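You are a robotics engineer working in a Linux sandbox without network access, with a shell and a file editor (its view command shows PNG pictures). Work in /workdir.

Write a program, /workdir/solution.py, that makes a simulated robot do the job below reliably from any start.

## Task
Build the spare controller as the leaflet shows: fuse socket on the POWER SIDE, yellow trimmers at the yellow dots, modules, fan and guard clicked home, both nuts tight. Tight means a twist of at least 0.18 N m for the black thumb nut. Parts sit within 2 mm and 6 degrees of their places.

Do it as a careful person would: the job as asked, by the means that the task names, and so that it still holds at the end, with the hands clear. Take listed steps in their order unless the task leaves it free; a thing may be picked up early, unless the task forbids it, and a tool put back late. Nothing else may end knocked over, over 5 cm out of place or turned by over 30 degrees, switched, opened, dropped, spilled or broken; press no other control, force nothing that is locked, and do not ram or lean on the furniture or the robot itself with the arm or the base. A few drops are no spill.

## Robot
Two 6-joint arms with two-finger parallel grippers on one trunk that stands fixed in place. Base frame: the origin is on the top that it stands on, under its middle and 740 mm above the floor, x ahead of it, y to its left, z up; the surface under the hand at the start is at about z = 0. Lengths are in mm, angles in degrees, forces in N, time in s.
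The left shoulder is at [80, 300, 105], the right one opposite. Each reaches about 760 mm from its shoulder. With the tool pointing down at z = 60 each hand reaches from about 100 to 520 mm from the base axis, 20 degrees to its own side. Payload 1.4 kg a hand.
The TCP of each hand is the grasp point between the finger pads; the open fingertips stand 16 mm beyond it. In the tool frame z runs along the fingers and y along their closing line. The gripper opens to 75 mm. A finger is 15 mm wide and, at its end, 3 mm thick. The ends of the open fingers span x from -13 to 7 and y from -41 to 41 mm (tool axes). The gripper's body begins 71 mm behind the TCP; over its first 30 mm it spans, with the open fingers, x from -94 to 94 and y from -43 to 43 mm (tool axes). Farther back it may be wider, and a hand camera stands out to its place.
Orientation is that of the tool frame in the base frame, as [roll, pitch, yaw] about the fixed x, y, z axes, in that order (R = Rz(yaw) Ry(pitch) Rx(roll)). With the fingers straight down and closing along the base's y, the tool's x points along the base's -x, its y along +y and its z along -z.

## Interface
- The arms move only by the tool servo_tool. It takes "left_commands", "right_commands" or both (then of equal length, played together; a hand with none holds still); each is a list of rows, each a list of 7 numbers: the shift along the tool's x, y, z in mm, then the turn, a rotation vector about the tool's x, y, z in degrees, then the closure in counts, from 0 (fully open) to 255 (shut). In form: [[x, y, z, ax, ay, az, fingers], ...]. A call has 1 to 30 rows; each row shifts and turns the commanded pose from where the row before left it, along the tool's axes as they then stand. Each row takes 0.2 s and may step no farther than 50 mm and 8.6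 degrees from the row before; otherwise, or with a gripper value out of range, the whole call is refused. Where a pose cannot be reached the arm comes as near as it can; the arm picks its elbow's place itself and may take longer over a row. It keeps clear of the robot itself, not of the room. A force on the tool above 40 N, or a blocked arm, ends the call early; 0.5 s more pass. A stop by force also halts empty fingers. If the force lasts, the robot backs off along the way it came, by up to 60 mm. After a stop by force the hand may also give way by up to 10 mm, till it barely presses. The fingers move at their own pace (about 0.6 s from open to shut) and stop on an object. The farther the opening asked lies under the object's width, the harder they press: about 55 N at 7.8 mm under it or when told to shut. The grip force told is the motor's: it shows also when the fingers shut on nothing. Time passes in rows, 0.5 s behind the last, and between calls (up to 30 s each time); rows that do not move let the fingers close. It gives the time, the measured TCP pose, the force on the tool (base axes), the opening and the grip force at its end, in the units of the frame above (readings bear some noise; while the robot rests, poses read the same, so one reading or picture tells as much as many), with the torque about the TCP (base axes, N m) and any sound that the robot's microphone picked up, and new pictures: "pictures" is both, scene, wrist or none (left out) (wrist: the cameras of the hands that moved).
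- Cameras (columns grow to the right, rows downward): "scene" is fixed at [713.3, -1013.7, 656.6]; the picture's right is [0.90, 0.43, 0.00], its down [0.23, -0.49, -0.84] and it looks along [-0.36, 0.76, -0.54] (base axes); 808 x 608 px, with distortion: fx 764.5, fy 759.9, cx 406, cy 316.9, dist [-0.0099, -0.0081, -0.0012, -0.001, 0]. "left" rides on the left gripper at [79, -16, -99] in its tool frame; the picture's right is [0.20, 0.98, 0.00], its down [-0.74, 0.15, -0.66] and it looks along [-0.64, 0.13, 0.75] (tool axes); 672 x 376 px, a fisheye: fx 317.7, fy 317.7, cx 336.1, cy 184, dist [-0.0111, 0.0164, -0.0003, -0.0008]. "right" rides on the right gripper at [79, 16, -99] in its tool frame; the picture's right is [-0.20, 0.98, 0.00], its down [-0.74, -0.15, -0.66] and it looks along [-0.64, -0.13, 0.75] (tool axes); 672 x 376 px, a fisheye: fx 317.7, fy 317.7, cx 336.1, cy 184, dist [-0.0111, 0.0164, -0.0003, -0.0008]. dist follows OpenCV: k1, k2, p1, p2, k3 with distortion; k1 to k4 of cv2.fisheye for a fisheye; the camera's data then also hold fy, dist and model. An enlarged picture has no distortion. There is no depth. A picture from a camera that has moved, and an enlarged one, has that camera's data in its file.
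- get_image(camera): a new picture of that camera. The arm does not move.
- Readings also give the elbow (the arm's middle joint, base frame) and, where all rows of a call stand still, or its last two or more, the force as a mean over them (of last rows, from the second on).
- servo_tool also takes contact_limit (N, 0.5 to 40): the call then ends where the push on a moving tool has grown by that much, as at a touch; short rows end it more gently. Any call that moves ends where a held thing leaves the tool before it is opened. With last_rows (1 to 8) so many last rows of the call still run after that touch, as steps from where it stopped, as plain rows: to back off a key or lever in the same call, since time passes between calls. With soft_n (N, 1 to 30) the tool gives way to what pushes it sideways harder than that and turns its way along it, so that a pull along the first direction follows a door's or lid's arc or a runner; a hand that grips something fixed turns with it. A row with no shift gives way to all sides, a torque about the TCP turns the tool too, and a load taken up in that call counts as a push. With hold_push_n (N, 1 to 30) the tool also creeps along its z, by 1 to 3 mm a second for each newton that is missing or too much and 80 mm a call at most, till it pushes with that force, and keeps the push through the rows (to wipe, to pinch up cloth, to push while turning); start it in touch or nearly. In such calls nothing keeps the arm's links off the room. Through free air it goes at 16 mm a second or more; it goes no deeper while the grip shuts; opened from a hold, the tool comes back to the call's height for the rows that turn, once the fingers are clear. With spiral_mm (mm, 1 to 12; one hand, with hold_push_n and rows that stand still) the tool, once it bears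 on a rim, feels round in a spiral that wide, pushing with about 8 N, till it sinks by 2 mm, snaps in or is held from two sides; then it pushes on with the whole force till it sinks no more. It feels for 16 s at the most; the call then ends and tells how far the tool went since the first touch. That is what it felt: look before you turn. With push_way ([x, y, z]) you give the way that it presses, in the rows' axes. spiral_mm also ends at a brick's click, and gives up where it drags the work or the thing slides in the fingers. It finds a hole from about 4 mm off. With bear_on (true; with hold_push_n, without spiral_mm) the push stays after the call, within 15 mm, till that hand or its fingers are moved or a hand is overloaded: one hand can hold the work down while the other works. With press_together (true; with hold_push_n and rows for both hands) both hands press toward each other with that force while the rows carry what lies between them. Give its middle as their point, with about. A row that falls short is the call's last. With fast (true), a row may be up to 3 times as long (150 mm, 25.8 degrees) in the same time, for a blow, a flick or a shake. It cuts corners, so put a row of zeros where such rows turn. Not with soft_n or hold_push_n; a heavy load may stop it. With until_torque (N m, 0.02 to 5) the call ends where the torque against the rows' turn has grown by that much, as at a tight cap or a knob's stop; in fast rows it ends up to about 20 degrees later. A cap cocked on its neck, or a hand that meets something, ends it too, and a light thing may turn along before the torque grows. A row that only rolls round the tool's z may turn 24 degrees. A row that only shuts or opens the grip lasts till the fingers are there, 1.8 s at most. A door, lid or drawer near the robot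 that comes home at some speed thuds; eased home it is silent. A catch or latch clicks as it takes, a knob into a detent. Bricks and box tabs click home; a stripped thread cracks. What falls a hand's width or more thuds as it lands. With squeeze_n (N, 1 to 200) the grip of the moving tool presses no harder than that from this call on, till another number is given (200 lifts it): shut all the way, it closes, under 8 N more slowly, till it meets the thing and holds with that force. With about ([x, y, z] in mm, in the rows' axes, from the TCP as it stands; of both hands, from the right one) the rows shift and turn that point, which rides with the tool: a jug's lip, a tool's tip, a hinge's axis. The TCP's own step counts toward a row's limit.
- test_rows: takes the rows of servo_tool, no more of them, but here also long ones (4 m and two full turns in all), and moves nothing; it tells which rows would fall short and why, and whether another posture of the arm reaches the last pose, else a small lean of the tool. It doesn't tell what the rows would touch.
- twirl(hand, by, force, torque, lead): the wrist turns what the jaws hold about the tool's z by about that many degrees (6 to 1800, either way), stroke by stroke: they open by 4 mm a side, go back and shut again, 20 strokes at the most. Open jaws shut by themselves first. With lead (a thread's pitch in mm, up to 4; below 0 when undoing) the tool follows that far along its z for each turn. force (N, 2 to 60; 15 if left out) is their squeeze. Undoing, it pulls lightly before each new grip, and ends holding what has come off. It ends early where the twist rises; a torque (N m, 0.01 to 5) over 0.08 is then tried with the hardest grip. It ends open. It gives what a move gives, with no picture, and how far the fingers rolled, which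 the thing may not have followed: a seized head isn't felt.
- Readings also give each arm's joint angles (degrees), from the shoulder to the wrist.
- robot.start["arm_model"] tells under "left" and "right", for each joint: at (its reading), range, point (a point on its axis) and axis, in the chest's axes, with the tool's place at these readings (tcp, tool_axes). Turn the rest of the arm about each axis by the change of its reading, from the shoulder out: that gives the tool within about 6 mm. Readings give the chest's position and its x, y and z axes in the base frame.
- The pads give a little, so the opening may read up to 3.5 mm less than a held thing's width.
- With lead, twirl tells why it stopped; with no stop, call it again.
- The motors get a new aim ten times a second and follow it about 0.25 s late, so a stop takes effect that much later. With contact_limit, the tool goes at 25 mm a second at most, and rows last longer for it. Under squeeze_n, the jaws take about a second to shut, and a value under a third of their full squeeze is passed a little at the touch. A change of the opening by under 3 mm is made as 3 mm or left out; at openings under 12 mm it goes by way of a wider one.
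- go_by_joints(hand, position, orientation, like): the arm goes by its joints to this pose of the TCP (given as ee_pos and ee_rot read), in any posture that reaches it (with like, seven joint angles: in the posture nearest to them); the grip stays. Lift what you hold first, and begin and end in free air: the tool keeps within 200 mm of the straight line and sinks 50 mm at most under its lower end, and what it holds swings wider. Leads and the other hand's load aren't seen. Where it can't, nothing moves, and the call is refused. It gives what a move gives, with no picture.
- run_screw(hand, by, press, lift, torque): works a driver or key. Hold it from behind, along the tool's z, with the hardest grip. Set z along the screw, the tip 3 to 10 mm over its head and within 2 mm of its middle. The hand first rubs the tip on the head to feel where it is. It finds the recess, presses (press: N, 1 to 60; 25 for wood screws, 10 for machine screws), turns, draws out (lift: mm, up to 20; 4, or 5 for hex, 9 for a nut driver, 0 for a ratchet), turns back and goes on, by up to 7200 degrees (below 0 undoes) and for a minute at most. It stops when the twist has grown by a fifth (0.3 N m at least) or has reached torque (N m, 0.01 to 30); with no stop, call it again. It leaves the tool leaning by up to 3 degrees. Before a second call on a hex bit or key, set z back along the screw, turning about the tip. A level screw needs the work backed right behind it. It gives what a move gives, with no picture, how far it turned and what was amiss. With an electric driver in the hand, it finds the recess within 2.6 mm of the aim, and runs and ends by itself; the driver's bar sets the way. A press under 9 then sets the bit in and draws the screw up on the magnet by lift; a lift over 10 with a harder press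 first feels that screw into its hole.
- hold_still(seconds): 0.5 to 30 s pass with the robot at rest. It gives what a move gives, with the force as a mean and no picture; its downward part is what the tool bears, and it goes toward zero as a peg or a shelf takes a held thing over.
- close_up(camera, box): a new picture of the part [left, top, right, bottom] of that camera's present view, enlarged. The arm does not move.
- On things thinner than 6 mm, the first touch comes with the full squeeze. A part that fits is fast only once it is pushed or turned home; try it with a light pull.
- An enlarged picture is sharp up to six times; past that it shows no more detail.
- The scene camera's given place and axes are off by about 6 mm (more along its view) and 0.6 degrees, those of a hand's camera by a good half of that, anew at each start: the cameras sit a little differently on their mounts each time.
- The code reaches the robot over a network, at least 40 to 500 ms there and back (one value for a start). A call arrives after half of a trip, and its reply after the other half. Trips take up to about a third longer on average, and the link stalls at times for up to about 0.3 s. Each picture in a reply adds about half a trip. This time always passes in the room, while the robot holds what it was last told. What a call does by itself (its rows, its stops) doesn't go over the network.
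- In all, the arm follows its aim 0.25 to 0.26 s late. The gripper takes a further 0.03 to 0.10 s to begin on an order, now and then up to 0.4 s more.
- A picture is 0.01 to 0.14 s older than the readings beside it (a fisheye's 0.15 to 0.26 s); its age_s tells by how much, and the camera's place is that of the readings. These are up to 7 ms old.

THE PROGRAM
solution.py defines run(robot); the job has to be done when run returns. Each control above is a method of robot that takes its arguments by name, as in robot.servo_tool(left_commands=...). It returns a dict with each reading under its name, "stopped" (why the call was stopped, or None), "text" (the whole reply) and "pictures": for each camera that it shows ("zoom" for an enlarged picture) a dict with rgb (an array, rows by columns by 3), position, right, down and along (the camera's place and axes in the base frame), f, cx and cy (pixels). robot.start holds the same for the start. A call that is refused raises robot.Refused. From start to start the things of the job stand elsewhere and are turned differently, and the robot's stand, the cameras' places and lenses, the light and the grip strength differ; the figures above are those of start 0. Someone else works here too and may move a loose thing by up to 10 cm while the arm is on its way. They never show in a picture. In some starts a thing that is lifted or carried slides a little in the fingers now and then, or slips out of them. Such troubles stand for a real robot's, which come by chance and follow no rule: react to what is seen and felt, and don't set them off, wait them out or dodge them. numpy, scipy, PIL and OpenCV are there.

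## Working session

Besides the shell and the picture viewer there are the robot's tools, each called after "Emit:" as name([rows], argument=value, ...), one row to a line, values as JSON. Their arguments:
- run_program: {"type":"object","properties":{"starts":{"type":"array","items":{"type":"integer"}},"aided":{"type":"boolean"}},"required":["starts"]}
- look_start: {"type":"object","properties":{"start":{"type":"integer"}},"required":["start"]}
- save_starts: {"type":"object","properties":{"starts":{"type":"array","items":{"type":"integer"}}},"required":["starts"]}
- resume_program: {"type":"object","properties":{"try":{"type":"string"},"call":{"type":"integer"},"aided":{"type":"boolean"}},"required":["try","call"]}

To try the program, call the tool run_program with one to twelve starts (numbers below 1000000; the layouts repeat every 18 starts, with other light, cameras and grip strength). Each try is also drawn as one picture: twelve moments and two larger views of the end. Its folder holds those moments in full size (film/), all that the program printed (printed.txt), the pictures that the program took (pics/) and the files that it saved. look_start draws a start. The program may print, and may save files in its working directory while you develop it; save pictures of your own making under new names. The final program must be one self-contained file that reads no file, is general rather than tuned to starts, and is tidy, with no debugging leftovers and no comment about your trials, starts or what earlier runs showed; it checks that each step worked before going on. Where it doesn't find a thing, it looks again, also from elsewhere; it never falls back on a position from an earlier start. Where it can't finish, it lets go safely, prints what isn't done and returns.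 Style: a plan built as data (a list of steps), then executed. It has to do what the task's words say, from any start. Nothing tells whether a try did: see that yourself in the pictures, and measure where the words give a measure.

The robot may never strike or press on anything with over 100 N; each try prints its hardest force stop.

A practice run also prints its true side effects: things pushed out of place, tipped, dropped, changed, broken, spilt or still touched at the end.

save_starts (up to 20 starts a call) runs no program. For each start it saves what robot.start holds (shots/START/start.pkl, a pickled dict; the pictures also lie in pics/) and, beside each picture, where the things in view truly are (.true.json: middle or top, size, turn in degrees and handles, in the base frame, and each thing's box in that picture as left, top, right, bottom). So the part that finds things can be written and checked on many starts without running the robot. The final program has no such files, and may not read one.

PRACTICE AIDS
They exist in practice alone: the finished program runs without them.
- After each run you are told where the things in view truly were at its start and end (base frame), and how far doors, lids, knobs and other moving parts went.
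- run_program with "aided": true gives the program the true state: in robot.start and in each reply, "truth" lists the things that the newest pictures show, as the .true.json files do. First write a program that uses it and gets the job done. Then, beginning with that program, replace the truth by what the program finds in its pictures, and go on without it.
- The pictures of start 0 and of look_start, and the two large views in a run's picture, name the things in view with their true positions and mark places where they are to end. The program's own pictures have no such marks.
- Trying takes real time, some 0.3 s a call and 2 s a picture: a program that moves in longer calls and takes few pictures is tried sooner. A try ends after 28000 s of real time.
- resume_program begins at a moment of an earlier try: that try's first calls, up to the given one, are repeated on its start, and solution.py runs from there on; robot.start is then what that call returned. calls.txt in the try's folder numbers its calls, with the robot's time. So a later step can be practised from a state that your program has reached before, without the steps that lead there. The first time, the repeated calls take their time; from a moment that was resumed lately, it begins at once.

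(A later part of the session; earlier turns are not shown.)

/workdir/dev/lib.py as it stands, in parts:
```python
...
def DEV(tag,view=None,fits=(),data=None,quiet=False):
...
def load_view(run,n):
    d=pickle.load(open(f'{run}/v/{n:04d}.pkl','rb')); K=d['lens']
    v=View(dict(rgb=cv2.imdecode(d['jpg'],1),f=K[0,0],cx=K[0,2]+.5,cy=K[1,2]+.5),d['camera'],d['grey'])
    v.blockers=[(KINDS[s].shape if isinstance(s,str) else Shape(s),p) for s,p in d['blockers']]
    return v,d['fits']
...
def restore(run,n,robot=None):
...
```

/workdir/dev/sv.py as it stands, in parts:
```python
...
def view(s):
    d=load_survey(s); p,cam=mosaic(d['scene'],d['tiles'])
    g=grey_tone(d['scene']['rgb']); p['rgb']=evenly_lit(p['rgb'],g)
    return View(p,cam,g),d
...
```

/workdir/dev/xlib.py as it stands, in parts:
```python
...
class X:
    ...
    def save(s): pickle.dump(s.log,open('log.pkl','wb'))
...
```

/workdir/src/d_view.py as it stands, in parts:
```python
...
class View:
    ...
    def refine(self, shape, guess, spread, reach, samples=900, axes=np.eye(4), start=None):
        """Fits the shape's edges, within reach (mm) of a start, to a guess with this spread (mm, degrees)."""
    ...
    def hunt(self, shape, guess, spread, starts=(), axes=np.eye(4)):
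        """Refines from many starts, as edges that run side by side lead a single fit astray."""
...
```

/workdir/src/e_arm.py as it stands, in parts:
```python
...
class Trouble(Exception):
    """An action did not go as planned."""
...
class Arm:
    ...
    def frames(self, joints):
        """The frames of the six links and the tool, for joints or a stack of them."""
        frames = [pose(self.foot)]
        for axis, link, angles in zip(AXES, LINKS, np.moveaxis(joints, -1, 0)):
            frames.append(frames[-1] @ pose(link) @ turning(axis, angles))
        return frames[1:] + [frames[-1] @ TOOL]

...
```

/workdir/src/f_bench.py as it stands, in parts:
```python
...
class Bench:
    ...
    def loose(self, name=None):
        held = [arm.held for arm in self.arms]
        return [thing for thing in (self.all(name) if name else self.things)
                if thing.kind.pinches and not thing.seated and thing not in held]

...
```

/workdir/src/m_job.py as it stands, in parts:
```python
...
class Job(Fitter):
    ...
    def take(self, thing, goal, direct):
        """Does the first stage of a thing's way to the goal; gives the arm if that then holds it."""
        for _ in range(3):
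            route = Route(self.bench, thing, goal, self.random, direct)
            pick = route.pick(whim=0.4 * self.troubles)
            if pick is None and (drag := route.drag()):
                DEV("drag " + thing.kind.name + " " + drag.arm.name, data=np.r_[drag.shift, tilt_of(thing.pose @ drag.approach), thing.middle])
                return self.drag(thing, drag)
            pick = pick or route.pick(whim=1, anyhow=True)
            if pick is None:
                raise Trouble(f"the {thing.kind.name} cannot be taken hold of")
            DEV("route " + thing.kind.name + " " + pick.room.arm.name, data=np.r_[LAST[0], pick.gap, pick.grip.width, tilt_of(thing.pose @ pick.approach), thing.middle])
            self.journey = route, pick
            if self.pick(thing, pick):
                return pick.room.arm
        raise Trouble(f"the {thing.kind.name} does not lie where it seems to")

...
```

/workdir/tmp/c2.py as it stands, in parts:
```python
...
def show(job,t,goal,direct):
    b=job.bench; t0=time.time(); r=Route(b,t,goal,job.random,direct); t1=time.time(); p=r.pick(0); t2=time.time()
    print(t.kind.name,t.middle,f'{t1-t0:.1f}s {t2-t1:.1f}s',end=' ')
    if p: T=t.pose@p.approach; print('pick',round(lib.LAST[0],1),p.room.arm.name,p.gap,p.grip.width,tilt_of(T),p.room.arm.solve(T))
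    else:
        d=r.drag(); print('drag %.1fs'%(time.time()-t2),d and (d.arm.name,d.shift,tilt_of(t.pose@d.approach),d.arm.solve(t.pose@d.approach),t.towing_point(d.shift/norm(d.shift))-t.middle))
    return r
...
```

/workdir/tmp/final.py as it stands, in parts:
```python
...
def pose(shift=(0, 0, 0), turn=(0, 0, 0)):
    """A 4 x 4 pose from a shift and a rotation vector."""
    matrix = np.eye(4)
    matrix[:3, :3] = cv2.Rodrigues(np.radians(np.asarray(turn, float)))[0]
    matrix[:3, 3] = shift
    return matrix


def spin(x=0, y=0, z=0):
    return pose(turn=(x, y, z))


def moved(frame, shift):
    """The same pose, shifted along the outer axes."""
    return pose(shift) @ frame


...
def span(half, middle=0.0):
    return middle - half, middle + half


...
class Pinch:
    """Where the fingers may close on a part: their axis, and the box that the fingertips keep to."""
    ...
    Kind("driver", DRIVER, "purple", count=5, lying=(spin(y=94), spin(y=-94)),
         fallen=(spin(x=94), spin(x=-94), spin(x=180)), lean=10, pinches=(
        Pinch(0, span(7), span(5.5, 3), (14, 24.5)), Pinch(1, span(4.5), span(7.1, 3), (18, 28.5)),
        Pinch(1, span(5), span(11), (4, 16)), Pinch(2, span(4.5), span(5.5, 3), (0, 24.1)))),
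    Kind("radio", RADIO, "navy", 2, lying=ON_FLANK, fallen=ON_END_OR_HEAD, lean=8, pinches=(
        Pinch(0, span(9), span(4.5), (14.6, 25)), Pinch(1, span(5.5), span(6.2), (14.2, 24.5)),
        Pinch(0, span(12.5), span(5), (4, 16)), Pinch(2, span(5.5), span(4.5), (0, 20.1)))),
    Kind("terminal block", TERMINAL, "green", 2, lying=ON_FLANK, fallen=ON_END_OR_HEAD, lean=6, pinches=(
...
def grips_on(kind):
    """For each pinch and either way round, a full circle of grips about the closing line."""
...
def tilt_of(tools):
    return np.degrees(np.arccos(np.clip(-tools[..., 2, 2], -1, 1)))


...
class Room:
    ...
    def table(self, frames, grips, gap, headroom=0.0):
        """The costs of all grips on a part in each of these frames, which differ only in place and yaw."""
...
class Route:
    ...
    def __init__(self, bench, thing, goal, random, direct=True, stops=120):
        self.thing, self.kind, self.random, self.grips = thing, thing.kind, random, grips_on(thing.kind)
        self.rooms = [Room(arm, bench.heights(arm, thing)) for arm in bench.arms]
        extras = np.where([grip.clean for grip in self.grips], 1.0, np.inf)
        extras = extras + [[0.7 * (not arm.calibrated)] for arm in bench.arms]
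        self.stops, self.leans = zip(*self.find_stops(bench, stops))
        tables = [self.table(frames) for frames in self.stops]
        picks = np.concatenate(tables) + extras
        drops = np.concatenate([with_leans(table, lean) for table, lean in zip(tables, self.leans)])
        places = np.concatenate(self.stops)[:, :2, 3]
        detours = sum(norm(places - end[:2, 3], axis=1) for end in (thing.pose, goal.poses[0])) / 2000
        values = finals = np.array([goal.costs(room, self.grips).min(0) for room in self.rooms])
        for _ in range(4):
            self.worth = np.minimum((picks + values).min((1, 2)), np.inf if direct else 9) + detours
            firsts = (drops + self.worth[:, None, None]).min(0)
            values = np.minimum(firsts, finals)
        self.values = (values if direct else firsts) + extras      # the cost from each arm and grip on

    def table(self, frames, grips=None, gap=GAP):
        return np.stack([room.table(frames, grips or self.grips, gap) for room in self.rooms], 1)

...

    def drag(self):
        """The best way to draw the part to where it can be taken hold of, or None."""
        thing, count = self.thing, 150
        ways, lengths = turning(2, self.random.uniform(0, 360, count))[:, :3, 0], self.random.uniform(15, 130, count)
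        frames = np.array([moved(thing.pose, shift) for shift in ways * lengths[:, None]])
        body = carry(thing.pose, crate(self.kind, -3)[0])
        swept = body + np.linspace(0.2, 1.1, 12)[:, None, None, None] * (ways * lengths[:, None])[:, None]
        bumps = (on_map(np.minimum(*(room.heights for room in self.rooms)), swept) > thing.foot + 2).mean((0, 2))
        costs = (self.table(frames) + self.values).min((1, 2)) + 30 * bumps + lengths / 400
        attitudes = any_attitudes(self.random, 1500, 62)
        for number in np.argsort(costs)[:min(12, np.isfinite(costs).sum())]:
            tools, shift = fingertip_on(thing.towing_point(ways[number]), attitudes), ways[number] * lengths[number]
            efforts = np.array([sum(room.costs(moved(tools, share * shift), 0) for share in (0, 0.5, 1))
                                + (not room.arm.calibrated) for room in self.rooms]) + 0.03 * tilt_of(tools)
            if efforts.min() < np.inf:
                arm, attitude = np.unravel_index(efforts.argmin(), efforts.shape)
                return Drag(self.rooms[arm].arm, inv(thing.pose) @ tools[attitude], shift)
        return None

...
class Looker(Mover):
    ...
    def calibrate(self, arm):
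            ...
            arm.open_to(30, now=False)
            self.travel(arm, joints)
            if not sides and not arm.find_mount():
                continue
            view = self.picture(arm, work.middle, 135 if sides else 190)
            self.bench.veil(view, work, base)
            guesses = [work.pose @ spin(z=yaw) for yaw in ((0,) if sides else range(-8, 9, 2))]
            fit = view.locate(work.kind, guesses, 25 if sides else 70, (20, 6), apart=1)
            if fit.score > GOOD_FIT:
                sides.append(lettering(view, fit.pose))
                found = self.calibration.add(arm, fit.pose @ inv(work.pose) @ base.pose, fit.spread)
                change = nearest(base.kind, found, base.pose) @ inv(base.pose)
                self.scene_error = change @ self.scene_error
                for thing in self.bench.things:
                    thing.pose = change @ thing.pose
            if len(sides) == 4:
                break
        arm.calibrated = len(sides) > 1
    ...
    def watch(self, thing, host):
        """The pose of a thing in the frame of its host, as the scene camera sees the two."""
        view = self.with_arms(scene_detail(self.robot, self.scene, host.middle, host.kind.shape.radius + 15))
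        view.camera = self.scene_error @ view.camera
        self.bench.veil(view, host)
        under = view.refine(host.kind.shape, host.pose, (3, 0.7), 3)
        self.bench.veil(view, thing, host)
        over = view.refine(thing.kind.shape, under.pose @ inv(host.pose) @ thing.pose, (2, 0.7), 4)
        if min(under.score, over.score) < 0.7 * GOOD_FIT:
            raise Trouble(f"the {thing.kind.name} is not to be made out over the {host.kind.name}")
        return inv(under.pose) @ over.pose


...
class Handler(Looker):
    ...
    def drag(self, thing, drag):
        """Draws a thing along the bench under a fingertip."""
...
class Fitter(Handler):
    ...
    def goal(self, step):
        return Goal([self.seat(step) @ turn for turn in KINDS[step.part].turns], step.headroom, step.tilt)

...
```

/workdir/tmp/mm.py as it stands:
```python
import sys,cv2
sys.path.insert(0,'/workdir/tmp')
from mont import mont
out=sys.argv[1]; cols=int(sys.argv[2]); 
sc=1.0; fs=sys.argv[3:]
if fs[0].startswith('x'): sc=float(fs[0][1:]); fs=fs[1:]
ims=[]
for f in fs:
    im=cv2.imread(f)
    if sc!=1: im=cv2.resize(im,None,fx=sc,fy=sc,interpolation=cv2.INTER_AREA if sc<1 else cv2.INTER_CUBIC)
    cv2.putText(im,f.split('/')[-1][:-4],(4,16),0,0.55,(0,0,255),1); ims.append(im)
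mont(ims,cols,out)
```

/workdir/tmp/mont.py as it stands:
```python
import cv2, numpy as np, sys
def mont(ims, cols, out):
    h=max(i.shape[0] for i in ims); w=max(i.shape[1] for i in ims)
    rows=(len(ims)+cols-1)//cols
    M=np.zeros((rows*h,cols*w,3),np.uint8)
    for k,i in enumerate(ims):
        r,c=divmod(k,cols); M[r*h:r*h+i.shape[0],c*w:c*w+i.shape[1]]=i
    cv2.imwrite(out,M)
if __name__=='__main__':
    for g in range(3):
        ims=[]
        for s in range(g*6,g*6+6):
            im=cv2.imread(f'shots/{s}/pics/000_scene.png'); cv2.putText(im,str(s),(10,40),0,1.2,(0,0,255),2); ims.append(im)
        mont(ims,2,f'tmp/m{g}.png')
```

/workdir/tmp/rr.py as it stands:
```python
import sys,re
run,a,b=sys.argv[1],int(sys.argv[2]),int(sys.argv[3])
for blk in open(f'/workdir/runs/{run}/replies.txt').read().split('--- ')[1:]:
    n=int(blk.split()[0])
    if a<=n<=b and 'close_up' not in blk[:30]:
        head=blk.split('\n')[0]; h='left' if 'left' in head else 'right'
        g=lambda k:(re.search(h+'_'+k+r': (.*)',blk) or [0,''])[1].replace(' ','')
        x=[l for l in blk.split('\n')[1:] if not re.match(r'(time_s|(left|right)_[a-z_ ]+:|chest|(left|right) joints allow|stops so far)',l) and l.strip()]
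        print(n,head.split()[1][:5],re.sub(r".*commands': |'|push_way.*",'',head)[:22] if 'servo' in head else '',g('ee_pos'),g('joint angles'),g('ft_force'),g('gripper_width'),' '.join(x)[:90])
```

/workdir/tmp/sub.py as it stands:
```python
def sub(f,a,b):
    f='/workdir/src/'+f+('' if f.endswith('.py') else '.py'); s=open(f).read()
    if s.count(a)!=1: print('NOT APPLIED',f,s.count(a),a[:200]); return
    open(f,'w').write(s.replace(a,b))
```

View /workdir/tmp/a.png

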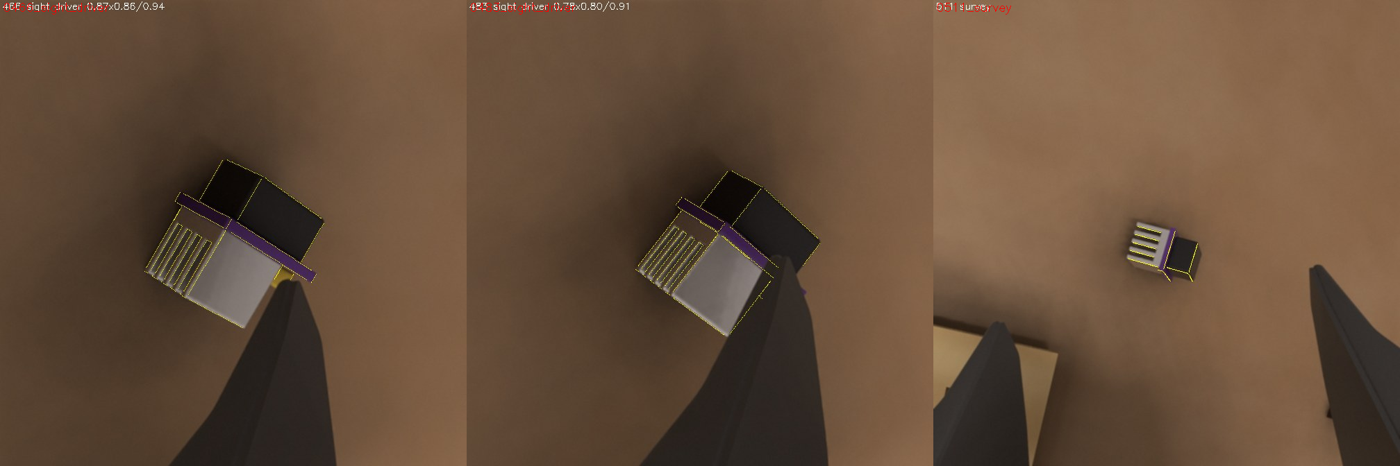

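```bash
cd /workdir/tmp; cat > c4.py <<'E'
from c2 import *
job=restore('044_start54',460); b=job.bench
t=b.loose('driver')[0]; st=PLAN[5]; goal=job.goal(st)
v,f=load_view('/workdir/runs/044_start54',511); f=[x for x in f if x[0]=='driver']; print(f[0][1])
t.pose=f[0][1]; t.error=1.5
r=show(job,t,goal,True)
print([len(s) for s in r.stops], np.isfinite(r.values).reshape(2,-1,120).sum(2))
for d in (0,40,80,120,200,300):
    tb=r.table(moved(t.pose,(-d,0,0))[None]); print(d,np.isfinite(tb[0]).reshape(2,-1,120).sum(2)[1], (tb[0]+r.values).min())
for row in np.isfinite(r.values[1]).reshape(-1,120): print(''.join('#' if x else '.' for x in row))
for s in r.stops:
    tb=r.table(s); ok=(np.isfinite(tb).any((0,1))&[g.clean for g in r.grips]).reshape(-1,120)
    print('rest',s[0][2,:3]); 
    for row in ok[:4]: print(''.join('#' if x else '.' for x in row))
E
python c4.py
```

```text
[[  -0.76   -0.38   -0.52  714.  ]
 [  -0.65    0.43    0.63 -402.22]
 [  -0.02    0.82   -0.57   17.31]
 [   0.      0.      0.      1.  ]]
driver [ 707.68 -394.66   10.38] 4.7s 1.0s drag 0.3s None
[120, 120, 120] [[ 31  35  68  68  96 101  78  79]
 [ 37  37  68  68 103 103  80  80]]
0 [0 0 0 0 0 0 0 0] inf
40 [0 0 0 0 0 0 0 0] inf
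80 [0 0 0 0 0 0 0 0] inf
120 [0 0 0 0 0 0 0 0] inf
200 [0 0 0 0 0 0 0 0] inf
300 [ 0 20  0  0  0  0  0  0] inf
......................................................................#####################################.............
..........................................................................#####################################.........
..................####################################################################..................................
...................................####################################################################.................
.......#######################################################################################################..........
...........#######################################################################################################......
##################....................########################################....................######################
#######################....................########################################....................#################
rest [0. 0. 1.]
.........................................................................###############################................
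.............................................................................###############################............
..........................................#################################.............................................
..............................................#################################.........................................
rest [-1.    0.   -0.07]
........................................................................................................................
........................................................................................................................
..................#######################...............................................................................
...................................###########..........................................................................
rest [ 1.    0.   -0.07]
........................................................................................................................
........................................................................................................................
...........................................................................###########..................................
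................................................................................#######################.................
```

```bash
cd /workdir/runs; awk '$1>=660 && $1<=830' 044_start66/log.txt | grep -v -E ' lag |spot |survey|at grip|shut' | cut -c1-170 | head -70; grep -n 'force' 044_start66/log.txt | grep STOPPED | cut -c1-200
```

```text
665 route hood left  [  1.1   8.   56.6   6.  116.1 516.7  22.8]
668 sight hood 0.91x0.84/0.92 [-4.43  4.3   1.8   0.58  0.4   0.13]
675 hold hood 0.91x0.82/0.94 [ 1.  -0.  -0.1  0.   0.2 -0.4 56. ]
675 CHECKPOINT hood held  [wall 3129 cpu 462] t=2179
678 hold hood 0.90x0.85/0.93 [ 0.2  0.  -0.1 -0.1 -0.   0.  56. ]
679 watch hood 0.41x0.76/0.37 0.58x0.74/0.29 [ 0.27 -0.73 -0.1  -0.16  0.21 -0.37 -0.43  1.12  0.15  0.24  0.07  0.15]
679 line up  [ 0.6  0.4 61.1  0.1  0.3  0. ]
681 hold hood 0.81x0.86/0.93 [-0.3 -0.7  0.   0.  -0.2 -0.  56. ]
682 watch hood 0.38x0.77/0.36 0.66x0.78/0.29 [ 0.38 -0.49 -0.26 -0.01 -0.08 -0.25  0.28  1.08 -0.02  0.09 -0.03  0.07]
682 TROUBLE hood  the hood is not to be made out over the base @ persist>fit>offer>enter>look_again>watch
685 set down  [167.5 482.5   0.    0.    6.    1.3   0.    1. ]
688 hold hood 0.89x0.80/0.93 [-0.4  0.8  4.  -0.  -2.   0.2 55.7]
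689    >  servo_tool stopped in row 10 (left hand): the force on the tool changed by as much as was asked; the commanded pose now lies on the row's line, as far along as 
689 touch  [ 8.    0.04  0.03  1.95  0.62  0.12 -0.2  -0.4  -0.5   0.3 ]
701 mount 0.75x0.97/0.14 [ 2.69  2.54 -5.81  0.08 -0.08  0.02]
702 calibrate 0.70x0.57/0.78 [16.08  6.32  0.5   0.82 -3.9   2.65]
705 mount 0.88x0.97/0.16 [-0.25  0.3  -0.06 -0.03 -0.01  0.01]
706 calibrate 0.72x0.58/0.82 [20.5  9.5  0.3  0.5 -4.7  2.5]
709 mount 0.81x0.98/0.16 [-0.17  0.08 -0.01  0.14 -0.03 -0.12]
710 calibrate 0.65x0.60/0.71 [13.35  9.12 -1.88 -0.27 -3.6   2.95]
713 mount 0.86x0.91/0.16 [ 0.39 -0.17 -0.54 -0.04 -0.   -0.  ]
714 calibrate 0.73x0.56/0.78 [16.27 10.41  1.41  0.61 -4.3   3.15]
717 mount 0.83x0.96/0.16 [ 0.15  0.01  0.32 -0.    0.03  0.  ]
718 calibrate 0.73x0.61/0.84 [20.7 11.7  1.6  1.4 -5.   2.6]
718 trim  [-0.11  0.63 -0.21 -2.35  1.67 -4.   -0.33]
721 calibrate 0.80x0.62/0.58 [ 1.36 -1.74 -5.48 -0.91  0.12  0.22]
721 trim  [-0.62  0.9  -0.19 -2.26  0.82 -4.99 -0.54]
724 calibrate 0.79x0.74/0.50 [-0.25 -0.11  1.6  -0.62 -0.   -0.15]
724 trim  [-0.63  0.8  -0.3  -1.91  0.89 -4.87 -0.75]
727 route hood left  [  1.3   8.   56.6   3.2 170.4 480.3  22.7]
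734 sight hood 0.90x0.87/0.86 [-3.13 -0.93  0.86 -0.1   0.54  0.23]
743 hold hood 0.89x0.82/0.78 [-0.3 -0.2  0.3 -0.2 -0.1 -0.1 56. ]
743 CHECKPOINT hood held  [wall 3249 cpu 477] t=2330
746 hold hood 0.91x0.81/0.78 [-0.5 -0.1  0.3  0.3  0.3  0.1 56. ]
747 watch hood 0.41x0.70/0.40 0.63x0.71/0.40 [ 0.38 -0.68 -0.27 -0.16  0.21 -0.28 -0.01  2.15  0.29  0.13 -0.04  0.  ]
747 TROUBLE hood  the hood is not to be made out over the base @ persist>fit>offer>enter>look_again>watch
750 set down  [146.9 529.3   0.    0.    2.9   1.3   0.    1. ]
753 hold hood 0.94x0.78/0.77 [ 0.   0.6 -0.3  0.2 -0.2  0.  56. ]
754    >  servo_tool stopped in row 10 (left hand): the force on the tool changed by as much as was asked; the commanded pose now lies on the row's line, as far along as 
754 touch  [ 8.   -1.09  0.62  3.49  0.4   0.22 -0.09  0.6  -0.9   0.8 ]
760 route hood left  [  1.4   8.   56.6   0.4 150.  524.3  22.8]
763 sight hood 0.92x0.83/0.97 [-4.15  4.57  2.29  0.74  0.51  0.32]
770 hold hood 0.94x0.78/0.92 [-1.6  0.  -0.1 -0.2  0.1 -0.1 56. ]
770 CHECKPOINT hood held  [wall 3305 cpu 481] t=2390
773 hold hood 0.90x0.81/0.92 [-0.2 -0.2  0.4  0.2 -0.1  0.  56. ]
774 watch hood 0.47x0.77/0.37 0.61x0.73/0.29 [ 0.27 -0.69  0.04 -0.13  0.18 -0.36  0.48  1.12  0.18  0.03  0.03  0.06]
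774 line up  [ 2.7 -2.9 62.3 -0.4  0.3 -0.2]
776 hold hood 0.78x0.80/0.92 [ 0.4  0.1 -0.1 -0.1  0.1  0.1 56. ]
777 watch hood 0.52x0.74/0.37 0.64x0.82/0.24 [ 0.36 -0.79 -0.24 -0.11 -0.01 -0.3   0.33  1.58  0.13  0.12 -0.05 -0.04]
777 line up  [ 0.6 -1.2 25.7 -0.   0.1  0.1]
779 hold hood 0.83x0.77/0.92 [-0.5  0.1  0.2 -0.1 -0.3 -0.1 56. ]
780 watch hood 0.90x0.76/0.39 0.77x0.72/0.24 [-1.99 -0.78 -0.77 -0.04  0.04 -0.13  0.06 -2.54 -1.14  0.06  0.01 -0.19]
780 line up  [ 0.89  1.85  7.2  -0.67 -0.05 -0.09]
784 before  [ 0.41  0.54  6.84  0.13 -0.03  0.22]
785 enter  [ 0.04 -0.26 -0.21 -0.07  0.05 -0.08  0.4  -0.3   3.2 ]
786    >  servo_tool the left tool went since the first touch: [-1.3, -0.7, -0.2]
786 spiral  [-1.52  1.13 -0.61  0.53 -0.05 -0.27  1.3   2.4   9.7 ]
789    >  servo_tool stopped in row 4 (left hand): the force on the tool changed by as much as was asked; the commanded pose now lies on the row's line, as far along as t
789 touch  [ 8.   -1.54 -0.19 -0.06  0.25  0.33 -0.18  0.1  -0.2  -0.3 ]
792 CHECKPOINT hood offered  [wall 3359 cpu 485] t=2442
795 sight hood 0.72x0.85/0.95 [ 0.14 -2.49 -0.52 -0.66 -0.24  0.04]
796 sight base 0.94x0.97/0.26 [ 1.24 -1.25 -0.2  -0.2  -0.17 -0.05]
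796 CHECK hood  [-1.    0.42  0.29  0.35  0.1   0.  ]
796 CHECKPOINT hood done  [wall 3371 cpu 488] t=2446
799 route fan left  [  1.    8.   50.    0.1 467.1 192.6   9.6]
802 sight fan 0.88x0.87/1.00 [ 0.97  0.52  1.46  0.19 -0.05  0.07]
808 hold fan 0.87x0.84/0.87 [-0.4  0.   0.1  0.   0.1  0.  49. ]
808 CHECKPOINT fan held  [wall 3404 cpu 494] t=2485
811 hold fan 0.83x0.74/0.87 [ 0.3  0.3 -0.   0.1  0.   0.1 49. ]
812 sight hood 0.96x0.93/0.44 [-0.28  0.16  1.11 -0.24  0.36  0.27]
50:49    >  servo_tool stopped in row 10 (left hand): the force on the tool changed by as much as was asked; the commanded pose now lies on the row's line, as far along as the tool got STOPPED stopped
71:81    >  servo_tool stopped in row 5 (left hand): the force on the tool changed by as much as was asked; the commanded pose now lies on the row's line, as far along as the tool got STOPPED stopped 
90:105    >  servo_tool stopped in row 13 (left hand): the force on the tool changed by as much as was asked; the commanded pose now lies on the row's line, as far along as the tool got STOPPED stoppe
104:124    >  servo_tool stopped in row 10 (left hand): the force on the tool changed by as much as was asked; the commanded pose now lies on the row's line, as far along as the tool got STOPPED stopp
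167:202    >  servo_tool stopped in row 12 (left hand): the force on the tool changed by as much as was asked; the commanded pose now lies on the row's line, as far along as the tool got STOPPED stopp
218:272    >  servo_tool stopped in row 12 (left hand): the force on the tool changed by as much as was asked; the commanded pose now lies on the row's line, as far along as the tool got STOPPED stopp
232:294    >  servo_tool stopped in row 12 (left hand): the force on the tool changed by as much as was asked; the commanded pose now lies on the row's line, as far along as the tool got STOPPED stopp
241:308    >  servo_tool stopped in row 1 (left hand): the force on the tool passed its limit at 45 N (the readings are from after the stop); the commanded pose is now the measured one STOPPED stopped
270:346    >  servo_tool stopped in row 12 (left hand): the force on the tool changed by as much as was asked; the commanded pose now lies on the row's line, as far along as the tool got STOPPED stopp
326:421    >  servo_tool stopped in row 11 (left hand): the force on the tool changed by as much as was asked; the commanded pose now lies on the row's line, as far along as the tool got STOPPED stopp
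379:498    >  servo_tool stopped in row 12 (left hand): the force on the tool changed by as much as was asked; the commanded pose now lies on the row's line, as far along as the tool got STOPPED stopp
393:519    >  servo_tool stopped in row 12 (left hand): the force on the tool changed by as much as was asked; the commanded pose now lies on the row's line, as far along as the tool got STOPPED stopp
431:569    >  servo_tool stopped in row 12 (left hand): the force on the tool changed by as much as was asked; the commanded pose now lies on the row's line, as far along as the tool got STOPPED stopp
485:645    >  servo_tool stopped in row 11 (left hand): the force on the tool changed by as much as was asked; the commanded pose now lies on the row's line, as far along as the tool got STOPPED stopp
512:689    >  servo_tool stopped in row 10 (left hand): the force on the tool changed by as much as was asked; the commanded pose now lies on the row's line, as far along as the tool got STOPPED stopp
556:754    >  servo_tool stopped in row 10 (left hand): the force on the tool changed by as much as was asked; the commanded pose now lies on the row's line, as far along as the tool got STOPPED stopp
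582:789    >  servo_tool stopped in row 4 (left hand): the force on the tool changed by as much as was asked; the commanded pose now lies on the row's line, as far along as the tool got STOPPED stoppe
672:911    >  servo_tool stopped in row 5 (left hand): the force on the tool changed by as much as was asked; the commanded pose now lies on the row's line, as far along as the tool got STOPPED stoppe
742:1031    >  servo_tool stopped in row 4 (left hand): the force on the tool changed by as much as was asked; the commanded pose now lies on the row's line, as far along as the tool got STOPPED stopp
```

```bash
cd /workdir; awk '$1>=296 && $1<=312' runs/044_start66/log.txt | grep -v -E ' lag |spot ' | cut -c1-150; python tmp/rr.py 044_start66 305 311; python tmp/mm.py tmp/a.png 2 runs/044_start66/v/0682_watch*.jpg runs/044_start66/v/0747_watch*.jpg runs/044_start66/v/0702_cal*.jpg runs/044_start66/v/0718_cal*.jpg;  python -c "
from PIL import Image; im=Image.open('/workdir/tmp/a.png'); print(im.size); s=1200/im.size[0]; im.resize((1200,int(im.size[1]*s))).save('/workdir/tmp/a.png')"; grep -h 'watch' runs/04[34]*/log.txt | awk '{print $4,$5}' | sed 's/[x/]/ /g' | awk '{printf "%.2f/%.2f ", $1*$2,$4*$5} END {print ""}'
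```

```text
300 survey  [241.3 489.9  12.4]
300 route driver left  [  1.    8.   14.2   0.1 241.8 489.1  12.1]
303 sight driver 0.93x0.73/1.00 [-0.83  0.29  0.11  0.3   0.72  0.48]
306 at grip  [ 0.76  0.03  0.83 -0.07 -0.24 -0.39  1.05 -0.02]
308    >  servo_tool stopped in row 1 (left hand): the force on the tool passed its limit at 45 N (the readings are from after the stop); the commande
308 shut  [13.1  14.2  -2.74 -5.42 -3.56 -0.6   0.74 -0.22]
311 hold driver 0.95x0.84/0.74 [-1.79 -0.08 -3.75  1.58 -0.25 -0.17 13.1 ]
311 CHECKPOINT driver 4 held  [wall 1916 cpu 284] t=1108
305 servo 1} [224.9,471.0,46.2] [-54.9,-0.3,0.0,123.1,62.1,92.4,87.4] [-0.2,0.2,0.6] 30.1 
306 servo 4} [224.4,470.5,29.7] [-55.0,0.9,0.0,125.8,58.2,92.4,87.8] [0.6,0.1,0.5] 30.1 
307 servo 2} [224.7,470.3,28.9] [-55.2,1.5,0.0,125.5,58.3,92.2,87.2] [-0.6,-0.1,0.0] 30.1 
308 servo 1} [228.1,475.9,33.7] [-55.4,1.0,0.0,124.7,58.2,91.9,87.2] [-0.7,-0.3,-0.3] 13.1 stopped in row 1 (left hand): the force on the tool passed its limit at 45 N (the readings
309 go_by  [227.8,476.2,33.6] [-55.5,1.0,0.0,124.7,58.1,91.9,87.1] [-0.3,-0.9,-0.3] 13.1 
310 servo 6} [228.1,475.5,73.1] [-55.3,-1.5,0.0,117.8,67.7,91.9,87.3] [-1.0,-0.5,-0.5] 13.1 
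(1616, 1344)
0.83/0.74 0.75/0.82 0.60/0.77 0.93/0.79 0.75/0.79 0.68/0.86 0.53/0.33 0.52/0.38 0.30/0.44 0.83/0.85 0.84/0.88 0.77/0.88 0.67/0.89 0.89/0.62 0.93/0.58 0.76/0.58 0.76/0.58 0.73/0.55 0.72/0.62 0.72/0.77 0.58/0.57 0.47/0.74 0.84/0.66 0.46/0.69 0.53/0.70 0.87/0.61 0.86/0.60 0.52/0.59 0.67/0.54 0.73/0.52 0.66/0.59 0.80/0.70 0.79/0.77 0.70/0.87 0.96/0.91 0.92/0.93 0.52/0.88 0.89/0.78 0.55/0.80 0.53/0.78 0.31/0.43 0.29/0.51 0.00/0.00 0.29/0.45 0.00/0.00 0.36/0.45 0.38/0.52 0.68/0.55 0.81/0.90 0.78/0.77 0.65/0.61 0.79/0.73 0.81/0.66 0.64/0.61 0.82/0.80 0.81/0.83 0.74/0.80 
```

View /workdir/tmp/a.png

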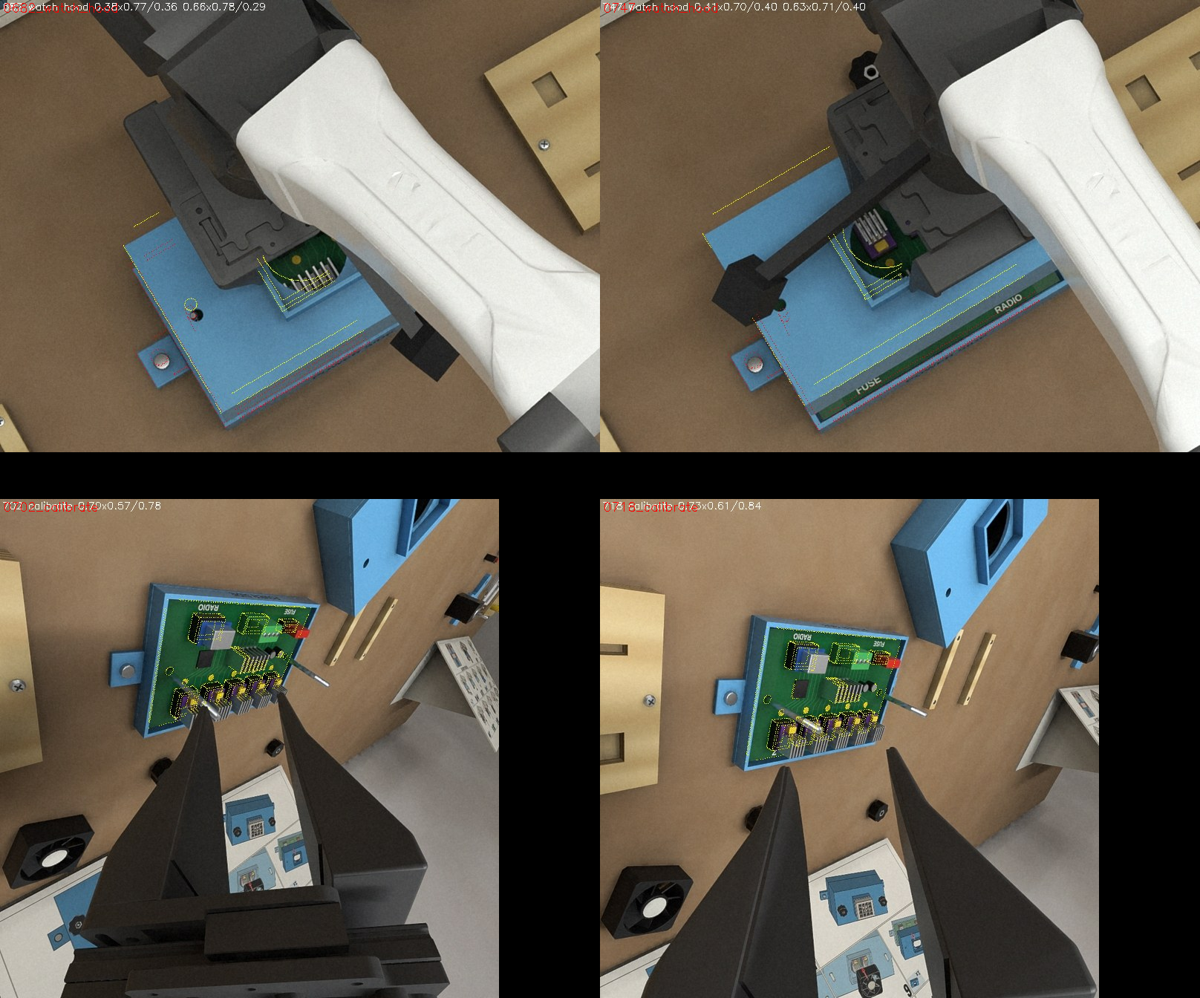

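```bash
cd /workdir/tmp; cat > e9.py <<'E'
from sub import sub
sub('c_parts','''         fallen=(spin(x=94), spin(x=-94), spin(x=180)), lean=10, pinches=(''','''         fallen=tuple(spin(x=angle) for angle in (94, -94, 125, 180)), lean=10, pinches=(''')
sub('c_parts','''        Pinch(1, span(5), span(11), (4, 16)), Pinch(2, span(4.5), span(5.5, 3), (0, 24.1)))),''','''        Pinch(0, span(8.1), span(7), (4, 16), final=False), Pinch(1, span(5), span(11), (4, 16)),
        Pinch(2, span(4.5), span(5.5, 3), (0, 24.1)))),''')
sub('c_parts','''        Pinch(0, span(12.5), span(5), (4, 16)), Pinch(2, span(5.5), span(4.5), (0, 20.1)))),''','''        Pinch(0, span(12.5), span(5), (4, 16)), Pinch(1, span(8), span(8), (4, 16), final=False),
        Pinch(2, span(5.5), span(4.5), (0, 20.1)))),''')
sub('h_plan','''    def drag(self):
        """The best way to draw the part to where it can be taken hold of, or None."""''','''    def drag(self, anyhow=False):
        """The best way to draw the part to where it can be taken hold of, or anyhow toward its goal; or None."""''')
sub('h_plan','''        costs = (self.table(frames) + self.values).min((1, 2)) + 30 * bumps + lengths / 400
''','''        rest = norm((frames - self.goal)[:, :2, 3], axis=1) / 50 if anyhow else (self.table(frames) + self.values).min((1, 2))
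        costs = rest + 30 * bumps + lengths / 400
''')
sub('h_plan','''        rest = norm((frames - self.goal)[:, :2, 3], axis=1) / 50 if anyhow else (self.table(frames) + self.values).min((1, 2))
        costs = rest + 30 * bumps + lengths / 400
''','''        costs = 30 * bumps + lengths / 400
        if anyhow:
            costs += norm(frames[:, :2, 3] - self.goal.poses[0][:2, 3], axis=1) / 50
        else:
            costs += (self.table(frames) + self.values).min((1, 2))
''')
sub('h_plan','''        self.thing, self.kind, self.random, self.grips = thing, thing.kind, random, grips_on(thing.kind)
''','''        self.thing, self.kind, self.grips = thing, thing.kind, grips_on(thing.kind)
        self.goal, self.random = goal, random
''')
sub('m_job','''            pick = route.pick(whim=0.4 * self.troubles)
            if pick is None and (drag := route.drag()):
                DEV("drag " + thing.kind.name + " " + drag.arm.name, data=np.r_[drag.shift, tilt_of(thing.pose @ drag.approach), thing.middle])
                return self.drag(thing, drag)
            pick = pick or route.pick(whim=1, anyhow=True)
            if pick is None:
                raise Trouble(f"the {thing.kind.name} cannot be taken hold of")
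            DEV("route " + thing.kind.name + " " + pick.room.arm.name, data=np.r_[LAST[0], pick.gap, pick.grip.width, tilt_of(thing.pose @ pick.approach), thing.middle])
            self.journey = route, pick
            if self.pick(thing, pick):
                return pick.room.arm
''','''            move = (route.pick(whim=0.4 * self.troubles) or route.drag()
                    or route.pick(whim=1, anyhow=True) or route.drag(anyhow=True))
            if move is None:
                raise Trouble(f"the {thing.kind.name} cannot be taken hold of")
            if isinstance(move, Drag):
                DEV("drag " + thing.kind.name + " " + move.arm.name, data=np.r_[move.shift, tilt_of(thing.pose @ move.approach), thing.middle])
                return self.drag(thing, move)
            DEV("route " + thing.kind.name + " " + move.room.arm.name, data=np.r_[LAST[0], move.gap, move.grip.width, tilt_of(thing.pose @ move.approach), thing.middle])
            self.journey = route, move
            if self.pick(thing, move):
                return move.room.arm
''')
sub('j_look','''            if fit.score > GOOD_FIT:
                sides.append''','''            if fit.merit > 0.5:
                sides.append''')
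sub('j_look','''        over = view.refine(thing.kind.shape, under.pose @ inv(host.pose) @ thing.pose, (2, 0.7), 4)
''','''        guess = under.pose @ inv(host.pose) @ thing.pose
        starts = [guess @ pose((x, y, 0)) for x, y in itertools.product((-6, -3, 0, 3, 6), repeat=2)]
        over = view.hunt(thing.kind.shape, guess, (3, 3, 2, 0.7, 0.7, 1), starts)
''')
sub('j_look','''        under = view.refine(host.kind.shape, host.pose, (3, 0.7), 3)
''','''        first = view.refine(host.kind.shape, host.pose, (3, 0.7), 3)
        under = view.hunt(host.kind.shape, host.pose, (3, 0.7), [first.pose])
''')
E
python e9.py; python c4.py | head -14; cat t9.py; cat ../dev/sv.py | head -60
```

```text
[[  -0.76   -0.38   -0.52  714.  ]
 [  -0.65    0.43    0.63 -402.22]
 [  -0.02    0.82   -0.57   17.31]
 [   0.      0.      0.      1.  ]]
driver [ 707.68 -394.66   10.38] 6.5s 1.4s drag 0.3s None
[120, 120, 120, 120] [[ 31  35  68  68  30  32  96 101  78  79]
 [ 37  37  68  68  34  34 103 103  80  80]]
0 [0 0 0 0 0 0 0 0 0 0] inf
40 [0 0 0 0 0 0 0 0 0 0] inf
80 [0 0 0 0 0 0 0 0 0 0] inf
120 [0 0 0 0 0 0 0 0 0 0] inf
200 [0 0 0 0 0 0 0 0 0 0] inf
300 [ 0 20  0  0  0 23  0  0  0  0] inf
......................................................................#####################################.............
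import sys; sys.path.insert(0,'/workdir/dev')
import lib
from sv import *
L=[]
lib.DEV=lambda tag,v=None,fits=(),data=None,quiet=False: L.append((tag,fits[0][1]))
for s in eval(sys.argv[1]):
    t0=time.time(); b,v=offline_bench(s); L.clear()
    for a in b.arms: v.arms+=a.bodies(a.joints)
    b.spot(v,'hood'); b.spot(v,'base')
    if b.lacks('base'): print(s,'no base'); continue
    base=b.one('base'); b.veil(v,base); seen=v.refine(BASE,base.pose,(10,3),3).pose
    point=v.on_level(v.project(carry(seen,10*UP)),10)[0]
    base.pose,base.seated=pose(point*(1,1,0),(0,0,heading(seen[:3,0]))),True; b.things=[base]
    b.spot_leaflet(v)
    for n in SPOTTING_ORDER: b.spot(v,n)
    b.chart(v); P=parts(s); out=[]
    off=np.median([min((np.array(t['centre'])-x.middle for x in b.all(t['kind'])),key=norm) for t in P if b.all(t['kind'])],0)*(1,1,0)
    for x in b.loose():
        if not any(t['kind']==x.kind.name and norm((np.array(t['centre'])-x.middle-off)[:2])<22 for t in P): out.append('EXTRA '+x.kind.name); b.things.remove(x)
    for t in P:
        k=KINDS[t['kind']]; c=np.array(t['centre'])-off; m=[x for x in b.all(t['kind']) if norm((c-x.middle)[:2])<22]
        if not m: out.append('MISS '+t['kind']+('(hidden)' if v.hidden(v.project(c[None]),np.array([norm(v.eye-c)-40]))[0] else ''))
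        if k.name in('board','hood') and m: continue
        if m:
            x=m[0]; c=x.middle; b.things.remove(x); err=abs(np.degrees(np.arccos(x.pose[2,2]))-t['tilt'])
            if err>20: out.append(f'ATT {k.name}')
        opts=[spin(z=t['yaw']+a)@r for r in (k.lying if t['tilt']>45 else k.rests[:1]) for a in ((0,180) if k.name=='driver' else (0,))]
        att=min(opts,key=lambda o:k.apart(o,x.pose)) if m else opts[0]
        if m and k.apart(att,x.pose)>25: out.append(f'YAW {k.name} {k.apart(att,x.pose):.0f}')
        b.things.append(Thing(k,k.resting(att,c,max(t['foot_top_z'][0],0))))
        if not m: b.bare[tuple(slice(int(q-45),int(q+45)) for q in (c[:2]-MAP_CORNER)[::-1])]=True
    print(s%18,f'{time.time()-t0:.0f}s',out,'low:',[(n[5:9],round(float(f.score),2)) for n,f in L if f.score<.55],'lacks',[n for n in('tray','rail','leaflet') if b.lacks(n)],flush=True)
    pickle.dump(([(x.kind.name,x.pose) for x in b.things],np.packbits(b.seen),np.packbits(b.bare)),open(f'tmp/bench{s}.pkl','wb'))
from lib import *
def load_survey(s):
    f=glob.glob(f'/workdir/runs/01[01]_start{s}/survey.pkl')[0]
    return pickle.load(open(f,'rb'))
def mosaic(scene,tiles,zoom=2.5):
    cam=camera_pose(scene); size=(np.array(scene['rgb'].shape[1::-1])*zoom).astype(int)
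    K=lambda p,z=1:np.array([[p['f']*z,0,p['cx']*z-.5],[0,p['f']*z,p['cy']*z-.5],[0,0,1]])
    out=np.zeros((size[1],size[0],3),np.uint8)
    for t in tiles:
        H=K(scene,zoom)@cam[:3,:3].T@camera_pose(t)[:3,:3]@inv(K(t))
        small=cv2.warpPerspective(scene['rgb'],K(t,.1)@inv(K(scene)),(80,60),flags=cv2.INTER_LINEAR,borderMode=cv2.BORDER_REPLICATE)
        gain=np.median(small.sum(2)/(cv2.resize(t['rgb'],(80,60),interpolation=cv2.INTER_AREA).sum(2)+1.))
        cv2.warpPerspective(cv2.convertScaleAbs(t['rgb'],alpha=gain),H,tuple(size),out,cv2.INTER_LINEAR,cv2.BORDER_TRANSPARENT)
    return dict(rgb=out,f=scene['f']*zoom,cx=scene['cx']*zoom,cy=scene['cy']*zoom),cam
def view(s):
    d=load_survey(s); p,cam=mosaic(d['scene'],d['tiles'])
    g=grey_tone(d['scene']['rgb']); p['rgb']=evenly_lit(p['rgb'],g)
    return View(p,cam,g),d
NAMES={'circuit board':'board','blue hood':'hood','motor driver':'driver','red fuse':'fuse','terminal block':'terminal block','radio module':'radio','black fan':'fan','white fan guard':'guard','black thumb nut':'nut'}
def parts(s): return [dict(t,kind=NAMES[t['name']]) for t in truth(s) if t['name'] in NAMES]
def resting(kind,attitude,point,level=0.):
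    s=kind.shape; T=placed(attitude,(0,0,0)); m=carry(T,s.middle)
    return moved(T,(point[0]-m[0],point[1]-m[1],level-carry(T,s.corners)[:,2].min()))
def locate(v,kind,point,reach,level=0.,keep=6,step=15):
    g=[resting(kind,spin(z=y)@r,point,level) for i,r in enumerate(kind.rests) for y in np.arange(0,360/(kind.symmetry if i==0 else 1),step)]
    c=v.search(kind.shape,g,reach,keep)
    f=[v.refine(kind.shape,T,(8,8,2,2,2,15),2+kind.shape.radius/10,300) for sc,T in c]
    return max(f,key=lambda f:f.score),c[0][0]

class Stub: pass
def offline_bench(s):
    v,d=view(s); r=Stub(); r.start=d['start']; arms=[Arm(r,h) for h in('left','right')]
    for a in arms:
        T=a.tool_at(d['joints'][a.name]); a.reply=dict(a.reply); a.reply[a.name+'_ee_pos']=T[:3,3]; a.reply[a.name+'_ee_rot']=Rotation.from_matrix(T[:3,:3]).as_euler('xyz',degrees=True)
    return Bench(arms),v
def saved_bench(s):
    b,v=offline_bench(s); T,seen,bare=pickle.load(open(f'/workdir/tmp/bench{s}.pkl','rb'))
    b.things=[Thing(KINDS[n],P,1.5) for n,P in T]; b.seen,b.bare=[np.unpackbits(x).reshape(b.seen.shape)>0 for x in(seen,bare)]
    B=b.one('base')
    if carry(inv(B.pose),b.one('leaflet').middle)[1]<0: B.pose=B.pose@spin(z=180)
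    for a in b.arms:
        T=a.tool_at(np.array([135*a.side,0,55,85,0,0.])); a.reply[a.name+'_ee_pos']=T[:3,3]; a.reply[a.name+'_ee_rot']=Rotation.from_matrix(T[:3,:3]).as_euler('xyz',degrees=True)
    return b
```

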